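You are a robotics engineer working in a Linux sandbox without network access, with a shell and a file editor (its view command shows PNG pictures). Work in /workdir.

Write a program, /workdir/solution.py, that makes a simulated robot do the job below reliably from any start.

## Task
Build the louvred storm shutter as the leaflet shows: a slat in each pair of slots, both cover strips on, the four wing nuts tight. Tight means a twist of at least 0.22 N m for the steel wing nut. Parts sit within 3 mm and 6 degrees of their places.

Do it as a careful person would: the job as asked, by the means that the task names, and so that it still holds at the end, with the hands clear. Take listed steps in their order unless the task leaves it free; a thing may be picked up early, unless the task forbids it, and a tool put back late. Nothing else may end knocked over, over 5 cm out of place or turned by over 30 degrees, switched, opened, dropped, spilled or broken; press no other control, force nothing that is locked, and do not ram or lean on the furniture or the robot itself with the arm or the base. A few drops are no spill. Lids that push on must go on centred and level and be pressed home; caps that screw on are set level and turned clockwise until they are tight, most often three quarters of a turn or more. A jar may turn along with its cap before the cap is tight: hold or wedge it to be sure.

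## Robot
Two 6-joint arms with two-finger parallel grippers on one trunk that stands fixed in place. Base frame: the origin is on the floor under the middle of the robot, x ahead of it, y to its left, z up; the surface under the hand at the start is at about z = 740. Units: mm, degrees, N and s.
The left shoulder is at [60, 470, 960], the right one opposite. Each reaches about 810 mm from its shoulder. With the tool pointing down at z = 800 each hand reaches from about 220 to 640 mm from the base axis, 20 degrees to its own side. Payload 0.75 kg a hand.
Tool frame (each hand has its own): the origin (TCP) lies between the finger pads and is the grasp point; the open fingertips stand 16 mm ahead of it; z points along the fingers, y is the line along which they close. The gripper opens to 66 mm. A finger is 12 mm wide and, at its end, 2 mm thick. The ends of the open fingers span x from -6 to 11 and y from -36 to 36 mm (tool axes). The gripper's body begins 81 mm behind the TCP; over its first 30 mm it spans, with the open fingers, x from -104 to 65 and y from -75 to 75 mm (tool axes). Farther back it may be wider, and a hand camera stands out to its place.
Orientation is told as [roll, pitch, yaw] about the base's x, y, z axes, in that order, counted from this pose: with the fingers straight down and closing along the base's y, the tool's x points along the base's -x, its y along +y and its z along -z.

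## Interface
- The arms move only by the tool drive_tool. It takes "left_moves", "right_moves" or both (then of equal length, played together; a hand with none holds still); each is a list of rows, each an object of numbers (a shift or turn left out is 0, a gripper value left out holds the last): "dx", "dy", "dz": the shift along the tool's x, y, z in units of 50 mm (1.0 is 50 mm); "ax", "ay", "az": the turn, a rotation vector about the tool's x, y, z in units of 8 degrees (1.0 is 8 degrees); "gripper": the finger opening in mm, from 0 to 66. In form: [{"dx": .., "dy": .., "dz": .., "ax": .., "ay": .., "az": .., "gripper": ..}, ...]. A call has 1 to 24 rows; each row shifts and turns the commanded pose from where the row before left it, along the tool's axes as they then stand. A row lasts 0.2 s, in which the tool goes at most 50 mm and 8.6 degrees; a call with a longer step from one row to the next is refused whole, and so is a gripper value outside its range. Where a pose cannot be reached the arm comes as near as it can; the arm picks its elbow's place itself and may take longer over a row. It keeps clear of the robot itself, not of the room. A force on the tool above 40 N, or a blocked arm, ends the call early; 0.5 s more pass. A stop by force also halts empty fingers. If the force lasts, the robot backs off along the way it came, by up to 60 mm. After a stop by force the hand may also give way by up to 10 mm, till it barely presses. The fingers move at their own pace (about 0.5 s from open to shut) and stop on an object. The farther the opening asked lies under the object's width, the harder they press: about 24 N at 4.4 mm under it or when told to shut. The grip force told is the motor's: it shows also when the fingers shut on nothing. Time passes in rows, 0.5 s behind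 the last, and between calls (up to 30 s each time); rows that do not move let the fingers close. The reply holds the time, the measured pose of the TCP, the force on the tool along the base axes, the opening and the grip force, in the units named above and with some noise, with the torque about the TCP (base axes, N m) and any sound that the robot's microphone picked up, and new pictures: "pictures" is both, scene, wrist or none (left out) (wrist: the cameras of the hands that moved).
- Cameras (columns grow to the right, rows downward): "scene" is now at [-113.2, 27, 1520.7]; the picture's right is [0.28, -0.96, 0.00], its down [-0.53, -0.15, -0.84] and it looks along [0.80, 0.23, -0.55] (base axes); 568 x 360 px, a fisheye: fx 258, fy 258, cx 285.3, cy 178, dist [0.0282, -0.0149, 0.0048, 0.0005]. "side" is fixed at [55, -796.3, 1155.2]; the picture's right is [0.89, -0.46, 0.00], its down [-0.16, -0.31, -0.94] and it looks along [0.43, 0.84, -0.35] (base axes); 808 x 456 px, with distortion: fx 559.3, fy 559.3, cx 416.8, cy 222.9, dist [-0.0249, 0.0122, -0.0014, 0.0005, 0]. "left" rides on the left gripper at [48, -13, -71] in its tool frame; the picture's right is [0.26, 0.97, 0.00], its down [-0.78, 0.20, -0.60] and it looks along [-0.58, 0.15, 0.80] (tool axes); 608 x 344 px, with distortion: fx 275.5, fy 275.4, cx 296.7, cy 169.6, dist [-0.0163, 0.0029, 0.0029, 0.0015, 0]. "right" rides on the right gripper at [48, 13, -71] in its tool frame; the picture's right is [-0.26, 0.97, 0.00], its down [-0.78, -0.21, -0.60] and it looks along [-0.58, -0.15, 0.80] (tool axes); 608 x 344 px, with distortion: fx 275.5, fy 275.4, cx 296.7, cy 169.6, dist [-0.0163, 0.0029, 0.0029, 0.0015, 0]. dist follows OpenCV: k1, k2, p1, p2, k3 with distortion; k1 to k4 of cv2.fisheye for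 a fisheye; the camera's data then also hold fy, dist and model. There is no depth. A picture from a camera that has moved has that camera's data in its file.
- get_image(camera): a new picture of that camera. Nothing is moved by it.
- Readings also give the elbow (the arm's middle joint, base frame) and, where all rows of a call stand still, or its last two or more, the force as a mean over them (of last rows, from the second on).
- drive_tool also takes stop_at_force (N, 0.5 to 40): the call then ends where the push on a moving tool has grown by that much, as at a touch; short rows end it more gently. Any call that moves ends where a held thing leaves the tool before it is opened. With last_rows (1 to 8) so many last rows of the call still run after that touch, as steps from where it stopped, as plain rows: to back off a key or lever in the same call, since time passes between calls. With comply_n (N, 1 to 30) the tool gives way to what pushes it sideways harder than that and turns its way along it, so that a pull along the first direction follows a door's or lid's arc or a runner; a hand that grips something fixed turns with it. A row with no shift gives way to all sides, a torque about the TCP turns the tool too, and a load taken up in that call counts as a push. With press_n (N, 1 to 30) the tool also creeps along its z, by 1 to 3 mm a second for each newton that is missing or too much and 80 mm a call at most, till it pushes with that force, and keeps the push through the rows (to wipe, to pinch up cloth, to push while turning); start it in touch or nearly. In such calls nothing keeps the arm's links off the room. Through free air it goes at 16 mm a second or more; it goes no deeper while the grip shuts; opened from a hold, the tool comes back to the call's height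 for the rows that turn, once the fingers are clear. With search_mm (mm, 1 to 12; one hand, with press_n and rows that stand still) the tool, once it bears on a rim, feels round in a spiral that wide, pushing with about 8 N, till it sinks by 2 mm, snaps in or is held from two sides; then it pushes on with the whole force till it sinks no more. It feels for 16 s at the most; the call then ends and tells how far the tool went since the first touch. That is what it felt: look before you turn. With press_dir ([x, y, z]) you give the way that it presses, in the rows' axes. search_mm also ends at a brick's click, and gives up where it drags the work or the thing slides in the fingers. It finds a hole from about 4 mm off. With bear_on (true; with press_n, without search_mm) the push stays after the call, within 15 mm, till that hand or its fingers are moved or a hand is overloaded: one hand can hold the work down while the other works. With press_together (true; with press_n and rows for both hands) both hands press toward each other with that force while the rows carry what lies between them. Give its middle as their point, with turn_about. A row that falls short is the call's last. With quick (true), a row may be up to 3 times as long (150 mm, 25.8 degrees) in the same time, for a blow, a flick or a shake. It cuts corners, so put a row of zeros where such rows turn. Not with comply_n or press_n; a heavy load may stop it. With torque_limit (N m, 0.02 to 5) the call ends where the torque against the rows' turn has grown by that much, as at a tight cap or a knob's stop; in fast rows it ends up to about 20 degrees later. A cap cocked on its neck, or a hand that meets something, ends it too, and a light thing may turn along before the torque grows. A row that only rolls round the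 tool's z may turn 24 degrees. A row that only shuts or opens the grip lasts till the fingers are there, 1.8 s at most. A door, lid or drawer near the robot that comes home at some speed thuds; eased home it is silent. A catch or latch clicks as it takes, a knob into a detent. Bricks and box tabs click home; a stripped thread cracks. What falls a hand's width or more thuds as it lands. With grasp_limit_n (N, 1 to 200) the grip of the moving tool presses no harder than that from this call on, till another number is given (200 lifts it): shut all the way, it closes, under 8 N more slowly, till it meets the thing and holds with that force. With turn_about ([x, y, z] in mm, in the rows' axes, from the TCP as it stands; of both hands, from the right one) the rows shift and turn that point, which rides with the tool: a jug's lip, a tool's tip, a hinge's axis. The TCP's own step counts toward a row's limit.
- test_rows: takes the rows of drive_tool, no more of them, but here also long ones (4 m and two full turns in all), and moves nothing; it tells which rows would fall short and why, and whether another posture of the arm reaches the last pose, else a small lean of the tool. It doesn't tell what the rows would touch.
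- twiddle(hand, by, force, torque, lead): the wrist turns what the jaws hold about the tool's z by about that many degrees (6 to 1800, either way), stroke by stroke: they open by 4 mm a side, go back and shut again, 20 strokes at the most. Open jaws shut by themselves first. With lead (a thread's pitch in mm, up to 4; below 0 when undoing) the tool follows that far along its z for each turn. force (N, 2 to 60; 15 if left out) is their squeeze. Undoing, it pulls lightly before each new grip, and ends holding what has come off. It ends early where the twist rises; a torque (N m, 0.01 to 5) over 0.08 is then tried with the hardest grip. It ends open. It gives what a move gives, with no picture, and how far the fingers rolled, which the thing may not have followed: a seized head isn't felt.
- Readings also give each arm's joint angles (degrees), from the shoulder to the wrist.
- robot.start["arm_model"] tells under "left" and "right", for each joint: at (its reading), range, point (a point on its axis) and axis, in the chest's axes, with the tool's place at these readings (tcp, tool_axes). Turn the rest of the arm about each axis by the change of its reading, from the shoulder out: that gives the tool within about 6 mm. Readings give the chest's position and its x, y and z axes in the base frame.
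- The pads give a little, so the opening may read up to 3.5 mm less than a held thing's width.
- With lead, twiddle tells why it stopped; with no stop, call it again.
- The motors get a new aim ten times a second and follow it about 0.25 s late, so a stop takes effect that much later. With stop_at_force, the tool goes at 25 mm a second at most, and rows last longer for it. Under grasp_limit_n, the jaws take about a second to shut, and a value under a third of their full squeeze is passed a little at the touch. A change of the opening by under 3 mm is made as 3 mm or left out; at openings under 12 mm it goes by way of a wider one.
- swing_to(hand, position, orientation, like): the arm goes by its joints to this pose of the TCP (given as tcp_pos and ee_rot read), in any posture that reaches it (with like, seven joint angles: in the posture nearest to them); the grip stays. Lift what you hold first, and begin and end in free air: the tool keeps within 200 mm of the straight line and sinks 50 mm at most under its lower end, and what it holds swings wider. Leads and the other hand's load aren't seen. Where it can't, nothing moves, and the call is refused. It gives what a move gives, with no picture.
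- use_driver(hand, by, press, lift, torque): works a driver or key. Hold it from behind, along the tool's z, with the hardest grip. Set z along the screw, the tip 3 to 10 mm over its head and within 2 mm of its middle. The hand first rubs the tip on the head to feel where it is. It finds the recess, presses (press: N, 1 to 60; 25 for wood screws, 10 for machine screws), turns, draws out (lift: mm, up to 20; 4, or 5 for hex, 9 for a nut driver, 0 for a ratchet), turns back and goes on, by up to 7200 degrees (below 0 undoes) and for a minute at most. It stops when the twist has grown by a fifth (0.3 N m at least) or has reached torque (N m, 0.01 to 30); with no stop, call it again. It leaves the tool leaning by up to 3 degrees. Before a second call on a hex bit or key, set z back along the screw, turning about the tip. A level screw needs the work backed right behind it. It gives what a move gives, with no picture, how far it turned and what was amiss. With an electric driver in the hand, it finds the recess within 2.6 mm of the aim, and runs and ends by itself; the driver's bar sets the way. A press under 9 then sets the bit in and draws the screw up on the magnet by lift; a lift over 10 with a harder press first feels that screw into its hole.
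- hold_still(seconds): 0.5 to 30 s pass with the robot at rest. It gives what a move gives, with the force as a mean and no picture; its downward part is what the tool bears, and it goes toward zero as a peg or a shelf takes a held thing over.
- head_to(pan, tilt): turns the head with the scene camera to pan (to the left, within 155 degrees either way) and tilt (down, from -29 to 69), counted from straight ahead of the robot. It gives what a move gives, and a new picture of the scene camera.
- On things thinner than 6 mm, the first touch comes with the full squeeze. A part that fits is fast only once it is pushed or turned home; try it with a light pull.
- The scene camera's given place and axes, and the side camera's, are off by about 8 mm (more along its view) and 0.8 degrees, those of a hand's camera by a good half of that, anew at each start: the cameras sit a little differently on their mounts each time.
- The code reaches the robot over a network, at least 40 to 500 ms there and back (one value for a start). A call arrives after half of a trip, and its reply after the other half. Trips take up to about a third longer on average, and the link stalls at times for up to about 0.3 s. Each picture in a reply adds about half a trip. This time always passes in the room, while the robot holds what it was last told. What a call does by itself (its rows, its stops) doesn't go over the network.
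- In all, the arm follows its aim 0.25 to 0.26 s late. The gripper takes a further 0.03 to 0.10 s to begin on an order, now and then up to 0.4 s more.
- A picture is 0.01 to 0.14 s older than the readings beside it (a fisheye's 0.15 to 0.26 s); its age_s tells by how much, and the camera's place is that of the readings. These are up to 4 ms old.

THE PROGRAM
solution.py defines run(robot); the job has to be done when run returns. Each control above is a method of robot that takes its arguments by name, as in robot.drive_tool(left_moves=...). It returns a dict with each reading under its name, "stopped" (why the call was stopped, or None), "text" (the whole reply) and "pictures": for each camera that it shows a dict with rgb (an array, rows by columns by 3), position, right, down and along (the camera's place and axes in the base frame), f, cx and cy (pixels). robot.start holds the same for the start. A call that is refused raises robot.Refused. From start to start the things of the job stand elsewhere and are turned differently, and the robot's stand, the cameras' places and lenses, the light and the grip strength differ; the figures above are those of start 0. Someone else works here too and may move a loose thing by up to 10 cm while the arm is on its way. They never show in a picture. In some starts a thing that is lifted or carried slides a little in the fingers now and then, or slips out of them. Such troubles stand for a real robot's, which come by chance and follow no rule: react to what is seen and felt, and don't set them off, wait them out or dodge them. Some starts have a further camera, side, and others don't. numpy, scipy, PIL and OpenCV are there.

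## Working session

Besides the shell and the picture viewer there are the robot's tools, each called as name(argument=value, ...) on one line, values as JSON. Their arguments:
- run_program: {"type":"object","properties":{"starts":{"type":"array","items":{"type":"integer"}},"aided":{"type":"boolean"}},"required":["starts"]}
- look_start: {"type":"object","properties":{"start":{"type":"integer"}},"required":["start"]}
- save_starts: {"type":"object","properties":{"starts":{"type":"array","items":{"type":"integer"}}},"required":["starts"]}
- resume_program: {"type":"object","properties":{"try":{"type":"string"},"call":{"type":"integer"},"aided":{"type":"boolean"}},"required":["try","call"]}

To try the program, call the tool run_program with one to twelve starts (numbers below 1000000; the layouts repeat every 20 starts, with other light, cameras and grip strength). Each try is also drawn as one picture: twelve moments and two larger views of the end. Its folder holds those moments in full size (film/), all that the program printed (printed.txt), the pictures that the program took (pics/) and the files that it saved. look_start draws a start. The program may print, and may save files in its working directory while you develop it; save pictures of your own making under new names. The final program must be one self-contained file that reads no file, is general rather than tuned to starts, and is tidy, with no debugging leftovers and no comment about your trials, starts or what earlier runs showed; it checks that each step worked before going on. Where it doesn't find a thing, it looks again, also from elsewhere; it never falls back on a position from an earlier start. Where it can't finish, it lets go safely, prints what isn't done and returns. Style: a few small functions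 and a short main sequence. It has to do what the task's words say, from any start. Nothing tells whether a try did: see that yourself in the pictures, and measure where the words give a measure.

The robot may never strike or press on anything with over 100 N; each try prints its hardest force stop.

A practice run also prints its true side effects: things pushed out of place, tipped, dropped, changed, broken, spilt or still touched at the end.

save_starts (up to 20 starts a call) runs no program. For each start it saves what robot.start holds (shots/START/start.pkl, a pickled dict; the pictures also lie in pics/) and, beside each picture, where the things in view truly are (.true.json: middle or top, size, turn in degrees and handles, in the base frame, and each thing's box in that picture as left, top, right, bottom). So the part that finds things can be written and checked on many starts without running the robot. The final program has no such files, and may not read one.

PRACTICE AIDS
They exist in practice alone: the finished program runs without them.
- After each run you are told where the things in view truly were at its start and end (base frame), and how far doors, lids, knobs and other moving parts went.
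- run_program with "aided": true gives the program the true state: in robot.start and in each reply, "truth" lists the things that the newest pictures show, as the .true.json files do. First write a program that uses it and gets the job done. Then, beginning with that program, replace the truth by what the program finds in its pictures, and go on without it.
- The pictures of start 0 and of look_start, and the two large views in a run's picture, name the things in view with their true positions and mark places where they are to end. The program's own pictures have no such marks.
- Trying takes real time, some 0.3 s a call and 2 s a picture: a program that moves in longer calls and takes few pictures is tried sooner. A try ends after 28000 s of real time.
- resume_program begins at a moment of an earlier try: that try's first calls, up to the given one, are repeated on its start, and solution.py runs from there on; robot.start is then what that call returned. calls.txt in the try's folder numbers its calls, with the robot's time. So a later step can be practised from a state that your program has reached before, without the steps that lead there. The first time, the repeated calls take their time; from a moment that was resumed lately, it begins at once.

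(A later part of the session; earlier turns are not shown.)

run_program(starts=[40,41,42,43,45,46,52,53,54,57,58,59])

```text
start 40: the program ran to its end; ended at 5548 s after 3448 calls; force stops 2, the hardest at 41 N; side effects: none; picture: runs/035_start40/film.png
truly, at the start (base frame, mm): white louvre slat middle [446.0, 522.0, 772.0], turned -60.0 degrees; white louvre slat middle [460.0, 499.0, 772.0], turned -60.0 degrees; white louvre slat middle [473.0, 475.0, 772.0], turned -60.0 degrees; white louvre slat middle [487.0, 452.0, 772.0], turned -60.0 degrees; white louvre slat middle [500.0, 428.0, 772.0], turned -60.0 degrees; white louvre slat middle [513.0, 405.0, 772.0], turned -60.0 degrees; white louvre slat middle [527.0, 381.0, 772.0], turned -60.0 degrees; white louvre slat middle [540.0, 358.0, 772.0], turned -60.0 degrees; yellow cover strip middle [480.0, -153.0, 746.0], turned -4.0 degrees; yellow cover strip middle [485.0, -220.0, 746.0], turned 0.0 degrees; steel wing nut middle [555.0, -291.0, 750.0], turned -10.0 degrees; steel wing nut middle [505.0, -411.0, 750.0], turned 129.0 degrees; steel wing nut middle [320.0, -339.0, 750.0], turned 15.0 degrees; steel wing nut middle [314.0, -274.0, 750.0], turned 142.0 degrees; teal shutter frame middle [490.0, 100.0, 772.0], turned -90.0 degrees; wooden slat holder middle [493.0, 440.0, 751.0], turned -60.0 degrees
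truly, at the end (base frame, mm): white louvre slat middle [489.0, 199.0, 766.0], turned 90.0 degrees; white louvre slat middle [489.0, 164.0, 767.0], turned 90.0 degrees; white louvre slat middle [492.0, -16.0, 774.0], turned -90.0 degrees; white louvre slat middle [491.0, 56.0, 772.0], turned -90.0 degrees; white louvre slat middle [490.0, 128.0, 769.0], turned -90.0 degrees; white louvre slat middle [490.0, 92.0, 770.0], turned -90.0 degrees; white louvre slat middle [491.0, 20.0, 773.0], turned -90.0 degrees; white louvre slat middle [491.0, -52.0, 776.0], turned -90.0 degrees; yellow cover strip middle [598.0, 76.0, 797.0], turned 90.0 degrees; yellow cover strip middle [383.0, 75.0, 797.0], turned 90.0 degrees; steel wing nut middle [388.0, 53.0, 814.0], turned -97.0 degrees; steel wing nut middle [598.0, 196.0, 809.0], turned -142.0 degrees; steel wing nut middle [416.0, -45.0, 792.0], turned -130.0 degrees; steel wing nut middle [599.0, -44.0, 819.0], turned -20.0 degrees; wooden slat holder middle [493.0, 440.0, 751.0], turned -60.0 degrees
A try has failed: the slat does not enter its slots.
A try has failed: the wing nut does not show on its stud.
A try has failed: the right arm is stopped: stopped in row 1 (right hand): the force on the tool passed its limit at 40 N (the readings are from after the stop); the commanded pose is now the measured one.
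A try has failed: the right arm is stopped: stopped in row 1 (right hand): the force on the tool passed its limit at 41 N (the readings are from after the stop); the commanded pose is now the measured one.
A try has failed: the wing nut is not to be seen in the hand.
A try has failed: there is no place to lay the wing nut for another grip.
A try has failed: the fingers miss the wing nut.
A try has failed: the wing nut does not catch its thread.
A try has failed: there is no place to lay the wing nut for another grip.
A try has failed: the right arm is stopped: stopped in row 7 (right hand): the arm was blocked; the commanded pose is now the measured one.
A try has failed: the wing nut does not show on its stud.
A try has failed: the right arm is stopped: it cannot go on.
A try has failed: the wing nut does not catch its thread.
A try has failed: the fingers miss the wing nut.
A try has failed: no wing nut is within reach.
A try has failed: no wing nut is within reach.
A try has failed: no wing nut is within reach.
A try has failed: no wing nut is within reach.
A try has failed: no wing nut is within reach.
A try has failed: no wing nut is within reach.
A try has failed: no wing nut is within reach.
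A try has failed: no wing nut is within reach.
A try has failed: no wing nut is within reach.
A try has failed: no wing nut is within reach.
A try has failed: no wing nut is within reach.
Stopped, because a wing nut cannot be fitted. Not done: the wing nut at (108, -120), the wing nut at (-108, 120), the wing nut at (-108, -120)

start 41: the program ran to its end; ended at 2949 s after 1629 calls; force stops 0; side effects: none; picture: runs/035_start41/film.png
truly, at the start (base frame, mm): white louvre slat middle [443.0, 564.0, 772.0], turned -58.0 degrees; white louvre slat middle [458.0, 541.0, 772.0], turned -58.0 degrees; white louvre slat middle [472.0, 518.0, 772.0], turned -58.0 degrees; white louvre slat middle [486.0, 495.0, 772.0], turned -58.0 degrees; white louvre slat middle [501.0, 472.0, 772.0], turned -58.0 degrees; white louvre slat middle [515.0, 449.0, 772.0], turned -58.0 degrees; white louvre slat middle [529.0, 426.0, 772.0], turned -58.0 degrees; white louvre slat middle [543.0, 403.0, 772.0], turned -58.0 degrees; yellow cover strip middle [447.0, -149.0, 746.0], turned 1.0 degrees; yellow cover strip middle [502.0, -238.0, 746.0], turned 0.0 degrees; steel wing nut middle [452.0, -303.0, 750.0], turned -101.0 degrees; steel wing nut middle [283.0, -219.0, 750.0], turned 73.0 degrees; steel wing nut middle [592.0, -311.0, 750.0], turned -173.0 degrees; steel wing nut middle [239.0, -243.0, 750.0], turned 99.0 degrees; teal shutter frame middle [440.0, 100.0, 772.0], turned -90.0 degrees; wooden slat holder middle [493.0, 483.0, 751.0], turned -58.0 degrees
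truly, at the end (base frame, mm): white louvre slat middle [440.0, 189.0, 763.0], turned 90.0 degrees; white louvre slat middle [440.0, 153.0, 763.0], turned 90.0 degrees; white louvre slat middle [439.0, -27.0, 763.0], turned -90.0 degrees; white louvre slat middle [440.0, 45.0, 763.0], turned -90.0 degrees; white louvre slat middle [440.0, 81.0, 763.0], turned -90.0 degrees; white louvre slat middle [440.0, 225.0, 763.0], turned 90.0 degrees; white louvre slat middle [440.0, 117.0, 763.0], turned -90.0 degrees; white louvre slat middle [440.0, 9.0, 763.0], turned -90.0 degrees; yellow cover strip middle [548.0, 99.0, 790.0], turned 90.0 degrees; yellow cover strip middle [331.0, 101.0, 790.0], turned 90.0 degrees; steel wing nut middle [548.0, 219.0, 806.0], turned 165.0 degrees; steel wing nut middle [332.0, 220.0, 806.0], turned -144.0 degrees; steel wing nut middle [547.0, -21.0, 806.0], turned -149.0 degrees; steel wing nut middle [331.0, -20.0, 806.0], turned 139.0 degrees; wooden slat holder middle [492.0, 485.0, 751.0], turned -58.0 degrees
A try has failed: the slat does not enter its slots.
The shutter is built.

start 42: the program ran to its end; ended at 4158 s after 2642 calls; force stops 0; side effects: none; picture: runs/035_start42/film.png
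truly, at the start (base frame, mm): white louvre slat middle [509.0, 407.0, 772.0], turned -101.0 degrees; white louvre slat middle [504.0, 380.0, 772.0], turned -101.0 degrees; white louvre slat middle [498.0, 354.0, 772.0], turned -101.0 degrees; white louvre slat middle [493.0, 327.0, 772.0], turned -101.0 degrees; white louvre slat middle [488.0, 301.0, 772.0], turned -101.0 degrees; white louvre slat middle [482.0, 274.0, 772.0], turned -101.0 degrees; white louvre slat middle [477.0, 248.0, 772.0], turned -101.0 degrees; white louvre slat middle [471.0, 222.0, 772.0], turned -101.0 degrees; yellow cover strip middle [535.0, -300.0, 746.0], turned 0.0 degrees; yellow cover strip middle [514.0, -362.0, 746.0], turned 2.0 degrees; steel wing nut middle [621.0, -447.0, 750.0], turned 29.0 degrees; steel wing nut middle [483.0, -260.0, 750.0], turned -178.0 degrees; steel wing nut middle [508.0, -580.0, 750.0], turned 113.0 degrees; steel wing nut middle [553.0, -462.0, 750.0], turned -67.0 degrees; teal shutter frame middle [540.0, -50.0, 772.0], turned -90.0 degrees; wooden slat holder middle [490.0, 314.0, 751.0], turned -101.0 degrees
truly, at the end (base frame, mm): white louvre slat middle [540.0, 39.0, 763.0], turned 90.0 degrees; white louvre slat middle [540.0, 75.0, 763.0], turned 90.0 degrees; white louvre slat middle [540.0, 3.0, 763.0], turned -90.0 degrees; white louvre slat middle [539.0, -33.0, 763.0], turned -90.0 degrees; white louvre slat middle [540.0, -69.0, 763.0], turned -90.0 degrees; white louvre slat middle [540.0, -105.0, 763.0], turned -90.0 degrees; white louvre slat middle [540.0, -141.0, 763.0], turned -90.0 degrees; white louvre slat middle [540.0, -177.0, 763.0], turned -90.0 degrees; yellow cover strip middle [647.0, -50.0, 790.0],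 turned 90.0 degrees; yellow cover strip middle [432.0, -51.0, 790.0], turned -90.0 degrees; steel wing nut middle [431.0, -170.0, 806.0], turned 121.0 degrees; steel wing nut middle [431.0, 70.0, 806.0], turned -156.0 degrees; steel wing nut middle [647.0, -170.0, 806.0], turned 35.0 degrees
A try has failed: the wing nut does not get tight.
The shutter is built.

start 43: the program ran to its end; ended at 3661 s after 1980 calls; force stops 0; side effects: none; picture: runs/035_start43/film.png
truly, at the start (base frame, mm): white louvre slat middle [399.0, 505.0, 772.0], turned -98.0 degrees; white louvre slat middle [395.0, 478.0, 772.0], turned -98.0 degrees; white louvre slat middle [391.0, 451.0, 772.0], turned -98.0 degrees; white louvre slat middle [387.0, 424.0, 772.0], turned -98.0 degrees; white louvre slat middle [383.0, 398.0, 772.0], turned -98.0 degrees; white louvre slat middle [379.0, 371.0, 772.0], turned -98.0 degrees; white louvre slat middle [375.0, 344.0, 772.0], turned -98.0 degrees; white louvre slat middle [371.0, 318.0, 772.0], turned -98.0 degrees; yellow cover strip middle [419.0, -199.0, 746.0], turned 3.0 degrees; yellow cover strip middle [433.0, -278.0, 746.0], turned 2.0 degrees; steel wing nut middle [309.0, -433.0, 750.0], turned 30.0 degrees; steel wing nut middle [425.0, -370.0, 750.0], turned 56.0 degrees; steel wing nut middle [560.0, -363.0, 750.0], turned -101.0 degrees; steel wing nut middle [332.0, -371.0, 750.0], turned 129.0 degrees; teal shutter frame middle [440.0, 50.0, 772.0], turned -90.0 degrees; wooden slat holder middle [385.0, 411.0, 751.0], turned -98.0 degrees
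truly, at the end (base frame, mm): white louvre slat middle [439.0, 103.0, 763.0], turned 90.0 degrees; white louvre slat middle [440.0, 31.0, 763.0], turned 90.0 degrees; white louvre slat middle [440.0, -41.0, 763.0], turned 90.0 degrees; white louvre slat middle [440.0, 175.0, 763.0], turned 90.0 degrees; white louvre slat middle [440.0, -77.0, 763.0], turned -90.0 degrees; white louvre slat middle [440.0, -5.0, 763.0], turned -90.0 degrees; white louvre slat middle [439.0, 67.0, 763.0], turned -90.0 degrees; white louvre slat middle [440.0, 139.0, 763.0], turned -90.0 degrees; yellow cover strip middle [332.0, 50.0, 790.0], turned -90.0 degrees; yellow cover strip middle [547.0, 50.0, 790.0], turned -90.0 degrees; steel wing nut middle [331.0, -70.0, 806.0], turned 124.0 degrees; steel wing nut middle [547.0, 170.0, 806.0], turned -39.0 degrees; steel wing nut middle [547.0, -70.0, 806.0], turned 108.0 degrees; steel wing nut middle [331.0, 170.0, 806.0], turned -21.0 degrees; wooden slat holder middle [385.0, 411.0, 751.0], turned -99.0 degrees
A try has failed: the slat does not enter its slots.
A try has failed: the slat does not enter its slots.
The shutter is built.

start 45: the program ran to its end; ended at 3433 s after 1834 calls; force stops 0; side effects: none; picture: runs/035_start45/film.png
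truly, at the start (base frame, mm): white louvre slat middle [439.0, 369.0, 772.0], turned -57.0 degrees; white louvre slat middle [454.0, 346.0, 772.0], turned -57.0 degrees; white louvre slat middle [469.0, 324.0, 772.0], turned -57.0 degrees; white louvre slat middle [484.0, 301.0, 772.0], turned -57.0 degrees; white louvre slat middle [498.0, 279.0, 772.0], turned -57.0 degrees; white louvre slat middle [513.0, 256.0, 772.0], turned -57.0 degrees; white louvre slat middle [528.0, 234.0, 772.0], turned -57.0 degrees; white louvre slat middle [543.0, 211.0, 772.0], turned -57.0 degrees; yellow cover strip middle [432.0, -304.0, 746.0], turned -2.0 degrees; yellow cover strip middle [430.0, -364.0, 746.0], turned 1.0 degrees; steel wing nut middle [471.0, -546.0, 750.0], turned -161.0 degrees; steel wing nut middle [643.0, -537.0, 750.0], turned 0.0 degrees; steel wing nut middle [384.0, -468.0, 750.0], turned 32.0 degrees; steel wing nut middle [297.0, -440.0, 750.0], turned -106.0 degrees; teal shutter frame middle [440.0, -50.0, 772.0], turned -90.0 degrees; leaflet middle [745.0, -67.0, 873.0], turned -91.0 degrees
truly, at the end (base frame, mm): white louvre slat middle [441.0, -68.0, 763.0], turned -90.0 degrees; white louvre slat middle [441.0, -32.0, 763.0], turned -90.0 degrees; white louvre slat middle [441.0, 40.0, 763.0], turned -90.0 degrees; white louvre slat middle [441.0, 76.0, 763.0], turned -90.0 degrees; white louvre slat middle [441.0, 4.0, 763.0], turned -90.0 degrees; white louvre slat middle [441.0, -104.0, 763.0], turned -90.0 degrees; white louvre slat middle [440.0, -140.0, 763.0], turned -90.0 degrees; white louvre slat middle [440.0, -176.0, 763.0], turned -90.0 degrees; yellow cover strip middle [333.0, -50.0, 790.0], turned 90.0 degrees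; yellow cover strip middle [548.0, -50.0, 790.0], turned -90.0 degrees; steel wing nut middle [548.0, 70.0, 806.0], turned 109.0 degrees; steel wing nut middle [332.0, 70.0, 806.0], turned 67.0 degrees; steel wing nut middle [549.0, -170.0, 806.0], turned 154.0 degrees; steel wing nut middle [333.0, -170.0, 806.0], turned -117.0 degrees
A try has failed: the slat does not enter its slots.
The shutter is built.

start 46: the program ran to its end; ended at 4833 s after 2335 calls; force stops 1, the hardest at 42 N; side effects: none; picture: runs/035_start46/film.png
truly, at the start (base frame, mm): white louvre slat middle [578.0, 367.0, 772.0], turned -105.0 degrees; white louvre slat middle [571.0, 341.0, 772.0], turned -105.0 degrees; white louvre slat middle [564.0, 315.0, 772.0], turned -105.0 degrees; white louvre slat middle [556.0, 289.0, 772.0], turned -105.0 degrees; white louvre slat middle [549.0, 263.0, 772.0], turned -105.0 degrees; white louvre slat middle [542.0, 237.0, 772.0], turned -105.0 degrees; white louvre slat middle [535.0, 211.0, 772.0], turned -105.0 degrees; white louvre slat middle [528.0, 185.0, 772.0], turned -105.0 degrees; yellow cover strip middle [611.0, -352.0, 746.0], turned -2.0 degrees; yellow cover strip middle [496.0, -417.0, 746.0], turned -2.0 degrees; steel wing nut middle [505.0, -615.0, 750.0], turned -119.0 degrees; steel wing nut middle [596.0, -595.0, 750.0], turned -130.0 degrees; steel wing nut middle [314.0, -195.0, 750.0], turned -140.0 degrees; steel wing nut middle [750.0, -461.0, 750.0], turned -81.0 degrees; teal shutter frame middle [490.0, -100.0, 772.0], turned -90.0 degrees; wooden slat holder middle [553.0, 276.0, 751.0], turned -105.0 degrees
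truly, at the end (base frame, mm): white louvre slat middle [489.0, -46.0, 763.0], turned 90.0 degrees; white louvre slat middle [488.0, -10.0, 763.0], turned 90.0 degrees; white louvre slat middle [488.0, 26.0, 763.0], turned 90.0 degrees; white louvre slat middle [489.0, -82.0, 763.0], turned 90.0 degrees; white louvre slat middle [489.0, -118.0, 763.0], turned -90.0 degrees; white louvre slat middle [489.0, -154.0, 763.0], turned -90.0 degrees; white louvre slat middle [490.0, -190.0, 763.0], turned -90.0 degrees; white louvre slat middle [490.0, -226.0, 763.0], turned -90.0 degrees; yellow cover strip middle [381.0, -99.0, 790.0], turned 90.0 degrees; yellow cover strip middle [597.0, -99.0, 790.0], turned -90.0 degrees; steel wing nut middle [597.0, -219.0, 806.0], turned 150.0 degrees; steel wing nut middle [412.0, 47.0, 757.0], turned 48.0 degrees; steel wing nut middle [597.0, 21.0, 806.0], turned 129.0 degrees; steel wing nut middle [381.0, 21.0, 806.0], turned -4.0 degrees
A try has failed: the right arm is stopped: stopped in row 12 (right hand): the arm was blocked; the commanded pose is now the measured one.
A try has failed: the left arm is stopped: stopped in row 5 (left hand): the force on the tool passed its limit at 42 N (the readings are from after the stop); the commanded pose is now the measured one.
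A try has failed: the wing nut does not show on its stud.
A try has failed: no wing nut is within reach.
A try has failed: no wing nut is within reach.
A try has failed: no wing nut is within reach.
A try has failed: no wing nut is within reach.
A try has failed: no wing nut is within reach.
A try has failed: no wing nut is within reach.
A try has failed: no wing nut is within reach.
A try has failed: no wing nut is within reach.
A try has failed: no wing nut is within reach.
Stopped, because a wing nut cannot be fitted. Not done: the wing nut at (-108, -120)

start 52: the program ran to its end; ended at 3477 s after 2057 calls; force stops 0; side effects: none; picture: runs/035_start52/film.png
truly, at the start (base frame, mm): white louvre slat middle [455.0, 443.0, 772.0], turned -69.0 degrees; white louvre slat middle [464.0, 418.0, 772.0], turned -69.0 degrees; white louvre slat middle [474.0, 393.0, 772.0], turned -69.0 degrees; white louvre slat middle [484.0, 368.0, 772.0], turned -69.0 degrees; white louvre slat middle [494.0, 343.0, 772.0], turned -69.0 degrees; white louvre slat middle [503.0, 317.0, 772.0], turned -69.0 degrees; white louvre slat middle [513.0, 292.0, 772.0], turned -69.0 degrees; white louvre slat middle [523.0, 267.0, 772.0], turned -69.0 degrees; yellow cover strip middle [441.0, -260.0, 746.0], turned -2.0 degrees; yellow cover strip middle [460.0, -338.0, 746.0], turned 0.0 degrees; steel wing nut middle [450.0, -413.0, 750.0], turned -172.0 degrees; steel wing nut middle [364.0, -489.0, 750.0], turned 137.0 degrees; steel wing nut middle [704.0, -302.0, 750.0], turned 25.0 degrees; steel wing nut middle [365.0, -400.0, 750.0], turned 57.0 degrees; teal shutter frame middle [440.0, 0.0, 772.0], turned -90.0 degrees; wooden slat holder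 middle [489.0, 355.0, 751.0], turned -69.0 degrees
truly, at the end (base frame, mm): white louvre slat middle [441.0, -126.0, 763.0], turned -90.0 degrees; white louvre slat middle [442.0, -54.0, 763.0], turned -90.0 degrees; white louvre slat middle [441.0, -18.0, 763.0], turned -90.0 degrees; white louvre slat middle [440.0, 54.0, 763.0], turned -90.0 degrees; white louvre slat middle [440.0, 126.0, 763.0], turned -90.0 degrees; white louvre slat middle [440.0, 90.0, 763.0], turned -90.0 degrees; white louvre slat middle [441.0, 18.0, 763.0], turned -90.0 degrees; white louvre slat middle [441.0, -90.0, 763.0], turned -90.0 degrees; yellow cover strip middle [333.0, 0.0, 790.0], turned 90.0 degrees; yellow cover strip middle [548.0, 0.0, 790.0], turned -90.0 degrees; steel wing nut middle [549.0, 120.0, 806.0], turned 110.0 degrees; steel wing nut middle [333.0, 120.0, 806.0], turned 44.0 degrees; steel wing nut middle [332.0, -120.0, 806.0], turned 156.0 degrees; steel wing nut middle [548.0, -120.0, 806.0], turned 161.0 degrees
A try has failed: the wing nut does not get tight.
A try has failed: the right arm is stopped: stopped in row 7 (right hand): the arm was blocked; the commanded pose is now the measured one.
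The shutter is built.

start 53: the program ran to its end; ended at 1988 s after 1113 calls; force stops 0; side effects: none; picture: runs/035_start53/film.png
truly, at the start (base frame, mm): white louvre slat middle [355.0, 405.0, 772.0], turned -84.0 degrees; white louvre slat middle [358.0, 379.0, 772.0], turned -84.0 degrees; white louvre slat middle [360.0, 352.0, 772.0], turned -84.0 degrees; white louvre slat middle [363.0, 325.0, 772.0], turned -84.0 degrees; white louvre slat middle [366.0, 298.0, 772.0], turned -84.0 degrees; white louvre slat middle [369.0, 271.0, 772.0], turned -84.0 degrees; white louvre slat middle [372.0, 244.0, 772.0], turned -84.0 degrees; white louvre slat middle [375.0, 218.0, 772.0], turned -84.0 degrees; yellow cover strip middle [418.0, -298.0, 746.0], turned 2.0 degrees; yellow cover strip middle [473.0, -384.0, 746.0], turned 6.0 degrees; steel wing nut middle [591.0, -473.0, 750.0], turned 139.0 degrees; steel wing nut middle [244.0, -96.0, 750.0], turned -76.0 degrees; steel wing nut middle [251.0, -398.0, 750.0], turned -26.0 degrees; steel wing nut middle [599.0, -163.0, 750.0], turned -113.0 degrees; wooden slat holder middle [365.0, 311.0, 751.0], turned -84.0 degrees; teal shutter frame middle [440.0, -50.0, 772.0], turned -90.0 degrees
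truly, at the end (base frame, mm): white louvre slat middle [441.0, -140.0, 763.0], turned -90.0 degrees; white louvre slat middle [367.0, 309.0, 765.0], turned -179.0 degrees; white louvre slat middle [441.0, -104.0, 763.0], turned -90.0 degrees; white louvre slat middle [440.0, -68.0, 763.0], turned -90.0 degrees; white louvre slat middle [439.0, -32.0, 763.0], turned -90.0 degrees; white louvre slat middle [441.0, 4.0, 763.0], turned -90.0 degrees; white louvre slat middle [440.0, 40.0, 763.0], turned -90.0 degrees; white louvre slat middle [439.0, 76.0, 763.0], turned -90.0 degrees; yellow cover strip middle [418.0, -298.0, 746.0], turned 2.0 degrees; yellow cover strip middle [473.0, -384.0, 746.0], turned 6.0 degrees; steel wing nut middle [591.0, -473.0, 750.0], turned 139.0 degrees; steel wing nut middle [244.0, -96.0, 750.0], turned -76.0 degrees; steel wing nut middle [251.0, -398.0, 750.0], turned -26.0 degrees; steel wing nut middle [599.0, -163.0, 750.0], turned -113.0 degrees; wooden slat holder middle [364.0, 313.0, 751.0], turned -84.0 degrees
A try has failed: the slat has slipped out of the fingers.
A try has failed: no slat is within reach.
A try has failed: no slat is within reach.
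A try has failed: no slat is within reach.
A try has failed: no slat is within reach.
A try has failed: no slat is within reach.
A try has failed: no slat is within reach.
A try has failed: no slat is within reach.
A try has failed: no slat is within reach.
Stopped, because a slat cannot be fitted. Not done: the slat at -126, the cover strip at 108, the cover strip at -108, the wing nut at (108, 120), the wing nut at (108, -120), the wing nut at (-108, 120), the wing nut at (-108, -120)

start 54: the program ran to its end; ended at 2927 s after 1785 calls; force stops 0; side effects: none; picture: runs/035_start54/film.png
truly, at the start (base frame, mm): white louvre slat middle [492.0, 518.0, 772.0], turned -113.0 degrees; white louvre slat middle [481.0, 493.0, 772.0], turned -113.0 degrees; white louvre slat middle [471.0, 469.0, 772.0], turned -113.0 degrees; white louvre slat middle [460.0, 444.0, 772.0], turned -113.0 degrees; white louvre slat middle [449.0, 419.0, 772.0], turned -113.0 degrees; white louvre slat middle [439.0, 394.0, 772.0], turned -113.0 degrees; white louvre slat middle [428.0, 369.0, 772.0], turned -113.0 degrees; white louvre slat middle [418.0, 344.0, 772.0], turned -113.0 degrees; yellow cover strip middle [541.0, -210.0, 746.0], turned 1.0 degrees; yellow cover strip middle [485.0, -270.0, 746.0], turned 0.0 degrees; steel wing nut middle [432.0, -363.0, 750.0], turned 169.0 degrees; steel wing nut middle [424.0, -439.0, 750.0], turned 64.0 degrees; steel wing nut middle [528.0, -320.0, 750.0], turned -169.0 degrees; steel wing nut middle [765.0, -312.0, 750.0], turned -132.0 degrees; teal shutter frame middle [490.0, 50.0, 772.0], turned -90.0 degrees; wooden slat holder middle [455.0, 431.0, 751.0], turned -113.0 degrees
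truly, at the end (base frame, mm): white louvre slat middle [492.0, 104.0, 763.0], turned -90.0 degrees; white louvre slat middle [491.0, 68.0, 763.0], turned 90.0 degrees; white louvre slat middle [491.0, 32.0, 763.0], turned 90.0 degrees; white louvre slat middle [490.0, -4.0, 763.0], turned 90.0 degrees; white louvre slat middle [491.0, -40.0, 763.0], turned 90.0 degrees; white louvre slat middle [490.0, -76.0, 763.0], turned 90.0 degrees; white louvre slat middle [490.0, 140.0, 763.0], turned -90.0 degrees; white louvre slat middle [491.0, 176.0, 763.0], turned 90.0 degrees; yellow cover strip middle [509.0, 36.0, 790.0], turned 89.0 degrees; yellow cover strip middle [599.0, 51.0, 790.0], turned 90.0 degrees; steel wing nut middle [432.0, -363.0, 750.0], turned 169.0 degrees; steel wing nut middle [424.0, -439.0, 750.0], turned 64.0 degrees; steel wing nut middle [528.0, -320.0, 750.0], turned -169.0 degrees; steel wing nut middle [765.0, -312.0, 750.0], turned -132.0 degrees; wooden slat holder middle [455.0, 431.0, 751.0], turned -113.0 degrees
A try has failed: the slat does not enter its slots.
A try has failed: the slat does not enter its slots.
A try has failed: the slat does not enter its slots.
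A try has failed: the slat does not enter its slots.
A try has failed: the slat does not enter its slots.
A try has failed: the slat does not enter its slots.
A try has failed: the slat does not enter its slots.
A try has failed: the cover strip has slipped out of the fingers.
A try has failed: no cover strip is within reach.
A try has failed: no cover strip is within reach.
A try has failed: no cover strip is within reach.
A try has failed: no cover strip is within reach.
A try has failed: no cover strip is within reach.
A try has failed: no cover strip is within reach.
A try has failed: no cover strip is within reach.
A try has failed: no cover strip is within reach.
Stopped, because a cover strip cannot be fitted. Not done: the cover strip at -108, the wing nut at (108, 120), the wing nut at (108, -120), the wing nut at (-108, 120), the wing nut at (-108, -120)

start 57: the program ran to its end; ended at 3661 s after 1973 calls; force stops 0; side effects: none; picture: runs/035_start57/film.png
truly, at the start (base frame, mm): white louvre slat middle [451.0, 559.0, 772.0], turned -123.0 degrees; white louvre slat middle [436.0, 536.0, 772.0], turned -123.0 degrees; white louvre slat middle [422.0, 513.0, 772.0], turned -123.0 degrees; white louvre slat middle [407.0, 490.0, 772.0], turned -123.0 degrees; white louvre slat middle [393.0, 468.0, 772.0], turned -123.0 degrees; white louvre slat middle [378.0, 445.0, 772.0], turned -123.0 degrees; white louvre slat middle [364.0, 422.0, 772.0], turned -123.0 degrees; white louvre slat middle [349.0, 399.0, 772.0], turned -123.0 degrees; yellow cover strip middle [382.0, -166.0, 746.0], turned 1.0 degrees; yellow cover strip middle [371.0, -238.0, 746.0], turned -1.0 degrees; steel wing nut middle [614.0, -229.0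, 750.0], turned -19.0 degrees; steel wing nut middle [579.0, -411.0, 750.0], turned 155.0 degrees; steel wing nut middle [597.0, -296.0, 750.0], turned -27.0 degrees; steel wing nut middle [271.0, -379.0, 750.0], turned 12.0 degrees; teal shutter frame middle [390.0, 100.0, 772.0], turned -90.0 degrees; wooden slat holder middle [400.0, 479.0, 751.0], turned -123.0 degrees
truly, at the end (base frame, mm): white louvre slat middle [389.0, 225.0, 763.0], turned 90.0 degrees; white louvre slat middle [389.0, 189.0, 763.0], turned 90.0 degrees; white louvre slat middle [389.0, 117.0, 763.0], turned 90.0 degrees; white louvre slat middle [389.0, 81.0, 763.0], turned 90.0 degrees; white louvre slat middle [389.0, 45.0, 763.0], turned 90.0 degrees; white louvre slat middle [390.0, 9.0, 763.0], turned 90.0 degrees; white louvre slat middle [389.0, 153.0, 763.0], turned 90.0 degrees; white louvre slat middle [390.0, -27.0, 763.0], turned 90.0 degrees; yellow cover strip middle [282.0, 100.0, 790.0], turned 90.0 degrees; yellow cover strip middle [497.0, 100.0, 790.0], turned 90.0 degrees; steel wing nut middle [281.0, -21.0, 806.0], turned 128.0 degrees; steel wing nut middle [497.0, 219.0, 806.0], turned 48.0 degrees; steel wing nut middle [497.0, -21.0, 806.0], turned 125.0 degrees; steel wing nut middle [281.0, 219.0, 806.0], turned 165.0 degrees; wooden slat holder middle [400.0, 479.0, 751.0], turned -123.0 degrees
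A try has failed: the slat has slipped out of the fingers.
A try has failed: the cover strip has slipped out of the fingers.
The shutter is built.

start 58: the program ran to its end; ended at 3836 s after 1602 calls; force stops 0; side effects: none; picture: runs/035_start58/film.png
truly, at the start (base frame, mm): white louvre slat middle [329.0, 371.0, 772.0], turned -95.0 degrees; white louvre slat middle [327.0, 344.0, 772.0], turned -95.0 degrees; white louvre slat middle [325.0, 317.0, 772.0], turned -95.0 degrees; white louvre slat middle [322.0, 290.0, 772.0], turned -95.0 degrees; white louvre slat middle [320.0, 263.0, 772.0], turned -95.0 degrees; white louvre slat middle [318.0, 237.0, 772.0], turned -95.0 degrees; white louvre slat middle [316.0, 210.0, 772.0], turned -95.0 degrees; white louvre slat middle [313.0, 183.0, 772.0], turned -95.0 degrees; yellow cover strip middle [366.0, -285.0, 746.0], turned 0.0 degrees; yellow cover strip middle [409.0, -518.0, 746.0], turned 0.0 degrees; steel wing nut middle [381.0, -342.0, 750.0], turned 112.0 degrees; steel wing nut middle [648.0, -335.0, 750.0], turned 103.0 degrees; steel wing nut middle [296.0, -445.0, 750.0], turned 162.0 degrees; steel wing nut middle [637.0, -254.0, 750.0], turned -164.0 degrees; teal shutter frame middle [390.0, -50.0, 772.0], turned -90.0 degrees; wooden slat holder middle [321.0, 277.0, 751.0], turned -95.0 degrees
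truly, at the end (base frame, mm): white louvre slat middle [389.0, -177.0, 763.0], turned -90.0 degrees; white louvre slat middle [390.0, -141.0, 763.0], turned -90.0 degrees; white louvre slat middle [390.0, -105.0, 763.0], turned -90.0 degrees; white louvre slat middle [390.0, -69.0, 763.0], turned -90.0 degrees; white louvre slat middle [390.0, -33.0, 763.0], turned -90.0 degrees; white louvre slat middle [389.0, 3.0, 763.0], turned 90.0 degrees; white louvre slat middle [390.0, 39.0, 763.0], turned -90.0 degrees; white louvre slat middle [389.0, 75.0, 763.0], turned 90.0 degrees; yellow cover strip middle [282.0, -51.0, 790.0], turned 90.0 degrees; yellow cover strip middle [498.0, -50.0, 790.0], turned -90.0 degrees; steel wing nut middle [498.0, 69.0, 806.0], turned 124.0 degrees; steel wing nut middle [282.0, -171.0, 806.0], turned 15.0 degrees; steel wing nut middle [498.0, -171.0, 806.0], turned 112.0 degrees; steel wing nut middle [282.0, 69.0, 806.0], turned -104.0 degrees
The shutter is built.

start 59: the program ran to its end; ended at 4835 s after 2763 calls; force stops 1, the hardest at 41 N; side effects: none; picture: runs/035_start59/film.png
truly, at the start (base frame, mm): white louvre slat middle [475.0, 514.0, 772.0], turned -60.0 degrees; white louvre slat middle [489.0, 491.0, 772.0], turned -60.0 degrees; white louvre slat middle [502.0, 467.0, 772.0], turned -60.0 degrees; white louvre slat middle [516.0, 444.0, 772.0], turned -60.0 degrees; white louvre slat middle [530.0, 421.0, 772.0], turned -60.0 degrees; white louvre slat middle [544.0, 398.0, 772.0], turned -60.0 degrees; white louvre slat middle [557.0, 374.0, 772.0], turned -60.0 degrees; white louvre slat middle [571.0, 351.0, 772.0], turned -60.0 degrees; yellow cover strip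 middle [426.0, -405.0, 746.0], turned 88.0 degrees; yellow cover strip middle [703.0, -288.0, 746.0], turned -172.0 degrees; steel wing nut middle [598.0, -372.0, 750.0], turned -88.0 degrees; steel wing nut middle [363.0, -446.0, 750.0], turned 107.0 degrees; steel wing nut middle [515.0, -369.0, 750.0], turned 144.0 degrees; steel wing nut middle [651.0, -446.0, 750.0], turned -28.0 degrees; wooden slat holder middle [523.0, 433.0, 751.0], turned -60.0 degrees; teal shutter frame middle [540.0, 50.0, 772.0], turned -90.0 degrees
truly, at the end (base frame, mm): white louvre slat middle [539.0, 104.0, 763.0], turned -90.0 degrees; white louvre slat middle [540.0, 140.0, 763.0], turned -90.0 degrees; white louvre slat middle [540.0, 68.0, 763.0], turned 90.0 degrees; white louvre slat middle [540.0, 32.0, 763.0], turned 90.0 degrees; white louvre slat middle [540.0, -4.0, 763.0], turned -90.0 degrees; white louvre slat middle [539.0, -40.0, 763.0], turned -90.0 degrees; white louvre slat middle [539.0, -76.0, 763.0], turned -90.0 degrees; white louvre slat middle [540.0, 176.0, 763.0], turned -90.0 degrees; yellow cover strip middle [648.0, 50.0, 790.0], turned -90.0 degrees; yellow cover strip middle [432.0, 50.0, 790.0], turned -90.0 degrees; steel wing nut middle [431.0, -70.0, 806.0], turned -61.0 degrees; steel wing nut middle [647.0, -70.0, 806.0], turned 33.0 degrees; steel wing nut middle [648.0, 170.0, 806.0], turned -25.0 degrees; steel wing nut middle [432.0, 170.0, 806.0], turned 158.0 degrees
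A try has failed: the right arm is stopped: stopped in row 1 (right hand): the force on the tool passed its limit at 41 N (the readings are from after the stop); the commanded pose is now the measured one.
A try has failed: no wing nut is within reach.
A try has failed: no wing nut is within reach.
The shutter is built.
```

```bash
cd /workdir; grep -n -E "checkpoint step9" runs/035_start40/log.txt; awk -F'[][]' '$2>800 && $2<1500' runs/035_start40/log.txt | grep -v -E "swing [0-9]+ False|checkpoint|hold |carry|last look|down" | cut -c1-150 | head -150
```

```text
187:[888] checkpoint step9 888
[808] frame False [-0.23  0.62  0.15 -0.01  0.01 -0.02] 321 0.84 0.86
[813] mouth None True [-0.23 -0.16  1.28  0.27 -0.04  0.05]
[823] in [ 1.06 -0.15 -0.86 -0.45  0.17 -0.32]
[829] seated cover strip [ 0.49 -0.54  0.54 -0.27  0.29 -0.46] 281 0.92
[841] grip cover strip right [ 0.42 -0.18  0.01 -0.05 -0.05 -0.09] 35.4 23.3 [-0.4  0.6  0.3]
[856] frame False [-0.06  1.09 -0.08  0.01 -0.01  0.03] 507 0.95 0.97
[871] mouth None False [ 0.51  0.31  1.97 -0.12 -0.07  0.31]
[881] in [ 0.22 -0.63  1.45 -0.1   0.51 -0.05]
[888] seated cover strip [ 0.26 -1.02  0.2   0.11  0.05 -0.08] 232 0.91
[905] grip wing nut right [-0.16  0.32 -0.27 -0.12 -0.13  0.05] 2.6 22.8 [0.  0.7 0.1]
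[919] laid [ 0.41  0.5  -0.14 -0.17  0.19 -0.05] [0.5 0.8 5.4]
[936] grip wing nut left [ 0.24  0.72 -0.4  -0.28  0.04  0.08] 2.6 22.8 [-1.2  1.2  0.5]
[949] frame True [-0.13  1.13  0.24  0.01 -0.   -0.23] 354 0.83 0.94
[956] mouth None True [ 0.3  -0.21  0.99  0.05 -0.11  0.08]
[958] low [107.38 120.05  62.6 ]
[959]   pull 0.0 [ 6.1 -3.5  0.9]
[960]   pull 0.09 [ 6.  -3.1 -2.9]
[961]   pull 0.1 [ 6.4 -3.2 -4.7]
[962]   pull 0.28 [ 2.4 -1.3 -8.8]
[972] frame True [-0.24  1.47 -0.11  0.03 -0.04 -0.12] 393 0.93 0.98
[972] on stud [-0.87 -0.31 -0.26  0.12 -0.25  0.08] 62.24 20.35 169 0.96 0.97
[972] arc left 70 [-0.  0. -1.]
[1037] STOP drive_tool stopped in row 11 (left hand): the held thing left the tool; the commanded pose is now the measured one
[1044] STOP drive_tool stopped in row 13 (left hand): the torque grew by the amount asked; the commanded pose is now the measured one
[1044]   swing 21 True [-11.43   0.55  -2.16   1.28  -1.48   0.22] 3.2 22.8 0.19 [-1.3  0.2 -1.6]
[1057] frame True [-1.01  1.18  0.1   0.   -0.01 -0.08] 205 0.95 0.99
[1057] on stud [-0.4  -0.6  -7.73  0.55 -0.13 11.36] 54.51 31.71 155 0.91 0.92
[1057] wing left 20 [-17.   0.   3.   0.   0.  -0.] 3.5 1.21
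[1071] grip wing nut left [ 0.56 -0.11  1.02 -0.16  0.02 -0.02] 2.6 22.5 [ 6.2 -3.2 -0.4]
[1072]   tw 19 0 [ 0.33 -1.43  0.58  0.31  0.09 -0.32] 2.6 23.4 0.12 0.22 [ 9.2 -2.5  1. ]
[1073]   tw 18 0 [ 0.24 -2.16  0.65  0.38 -0.14 -0.7 ] 2.9 23.1 0.22 0.31 [ 5.7 -4.3  0. ]
[1074]   tw 17 0 [ 0.35 -2.68  0.55  0.42 -0.22 -0.29] 3.2 23.6 0.2 0.35 [10.1 -6.  -0.3]
[1075]   tw 16 0 [ 0.29 -3.36  0.56  0.5  -0.23 -0.68] 3.5 23.2 0.24 0.36 [ 8.  -5.   0.1]
[1076]   tw 15 0 [ 0.35 -3.9   0.65  0.46 -0.31 -0.37] 4.1 22.9 0.21 0.36 [10.6 -6.  -0.7]
[1077]   tw 15 2 [ 0.43 -3.78  0.65  0.55 -0.4  -0.16] 4.1 22.8 0.21 0.39 [11.9 -7.7  0.6]
[1078]   tw 15 4 [ 0.51 -3.67  0.56  0.74 -0.5  -0.04] 4.1 23.1 0.2 0.38 [13.1 -6.9  0.4]
[1079]   tw 15 6 [ 0.67 -3.45  0.55  1.03 -0.9   0.02] 3.8 23.1 0.19 0.42 [15.4 -9.5  0.1]
[1080]   tw 15 8 [ 2.01 -2.96  0.49  1.42 -0.99  0.37] 3.5 22.8 0.17 0.47 [ 17.6 -12.4   0. ]
[1100] grip wing nut right [-0.32  0.2  -0.35 -0.   -0.09  0.05] 2.6 22.7 [-1.  -1.  -0.1]
[1116] frame True [-0.84  1.38  0.28  0.01 -0.07  0.15] 370 0.95 0.97
[1125] mouth None True [-0.04  0.18  1.45 -0.03  0.02  0.04]
[1127] low [ 107.6  -122.08   61.51]
[1128]   pull 0.08 [-3.8 -3.7 -0.5]
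[1129]   pull 0.08 [-2.2 -3.5 -1.3]
[1130]   pull 0.18 [-0.4 -0.8 -3. ]
[1131]   pull 0.18 [ 1.5 -0.7 -4.5]
[1132]   pull 0.59 [ 0.9 -0.4 -6.4]
[1142] frame True [-1.2   0.8   0.05  0.02 -0.02 -0.13] 394 0.77 0.83
[1142] on stud [  -0.36    0.9    -0.4    -0.64    0.25 -178.92] 62.1 31.39 164 0.92 0.94
[1142] arc right 19 [ 0.17  0.7  -0.69]
[1213] STOP drive_tool stopped in row 3 (right hand): the held thing left the tool; the commanded pose is now the measured one
[1274] STOP drive_tool stopped in row 3 (right hand): the held thing left the tool; the commanded pose is now the measured one
[1390] frame True [-0.61  0.36  0.14 -0.03 -0.04 -0.33] 451 0.87 0.94
[1390] on stud [  0.16  -0.64  -6.08   0.03   0.1  -27.04] 56.02 4.36 167 0.9 0.93
[1390] wing right 3 [-12.95   0.     7.     0.   -49.    -0.  ] 3.5 23.06
[1400] grip wing nut right [ 0.28 -0.03  0.71  0.04 -0.09 -0.3 ] 2.6 22.6 [1.7 1.8 0.2]
[1401]   tw 2 0 [ 0.05 -0.86  0.47 -0.17 -0.18  0.2 ] 2.6 22.8 0.1 0.15 [-0.4 -2.2  0.9]
[1402]   tw 1 0 [ 0.23 -0.44  0.42  0.17  0.07 -0.04] 2.6 22.4 0.01 0.15 [-5.3 -6.   1.5]
[1403]   tw 0 0 [-0.41 -0.3   0.97  0.3   0.05  0.23] 2.6 22.8 -0.01 0.11 [-4.8 -5.   0. ]
[1404]   tw 0 2 [-0.55  0.57  1.29  0.25  0.07  0.35] 2.6 22.8 -0.08 0.09 [-6.  -7.5  2. ]
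[1405]   tw 0 4 [-0.99  1.3   1.38  0.6   0.05  0.14] 2.6 22.9 -0.07 0.14 [-8.  -8.8  1.5]
[1406]   tw 0 6 [-0.99  1.83  1.59  1.05  0.14  0.18] 2.6 22.8 -0.17 0.12 [-11.  -12.2   3.4]
[1407]   tw 0 8 [-0.89  2.03  1.81  1.42  0.23  0.22] 2.6 22.9 -0.31 -0.14 [-9.7 -6.5  4.6]
[1408]   tw 0 10 [-0.88  2.21  1.8   1.34  0.13  0.17] 2.6 23.2 -0.28 -0.06 [-8.6 -9.2  4.8]
[1409]   tw 0 12 [-1.17  2.35  1.61  1.3   0.96  0.49] 2.9 23.1 -0.14 0.15 [-11.9 -11.8  -3.3]
[1410]   tw 0 14 [-6.23  3.62 -2.91  1.63  1.41  1.34] 2.9 23.1 -0.22 0.2 [-14.4 -16.7  -9.4]
[1411]   tw 0 16 [-39.87  11.59 -18.97  -0.6   -1.12   2.28] 4.1 22.8 -0.14 -0.07 [-1.6 -5.4 -6.2]
[1414] arc right 19 [ 0.17  0.7  -0.69]
[1443] STOP drive_tool stopped in row 4 (right hand): the held thing left the tool; the commanded pose is now the measured one
[1455] STOP drive_tool stopped in row 4 (right hand): the held thing left the tool; the commanded pose is now the measured one
[1460] STOP drive_tool stopped in row 4 (right hand): the held thing left the tool; the commanded pose is now the measured one
[1466] STOP drive_tool stopped in row 2 (right hand): the held thing left the tool; the commanded pose is now the measured one
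[1472] STOP drive_tool stopped in row 4 (right hand): the torque grew by the amount asked; the commanded pose is now the measured one
[1472]   swing 3 True [-5.98 -4.28 -3.18 -0.04 -0.57 -1.06] 26.1 5.7 -0.08 [ 0.4  0.4 -0.1]
[1483] frame True [ 0.08 -0.05  0.02 -0.    0.   -0.2 ] 111 0.15 0.44
[1483] on stud [-0.32 -0.98  0.19  0.41 -0.09 33.91] 56.21 38.27 109 0.56 0.62
[1487] frame True [-0.76 -2.06 -0.06  0.    0.   -0.3 ] 93 0.41 0.42
[1487] on stud [ 1.07 -0.25  6.17  0.09  0.02 28.36] 62.19 32.72 112 0.59 0.61
[1491] frame True [-0.69 -2.24  0.01 -0.   -0.   -0.32] 85 0.38 0.4
[1491] on stud [ 0.86 -0.55  6.58 -0.15  0.23 23.7 ] 62.61 28.05 122 0.65 0.67
[1491] arc right 19 [ 0.17  0.7  -0.69]
```

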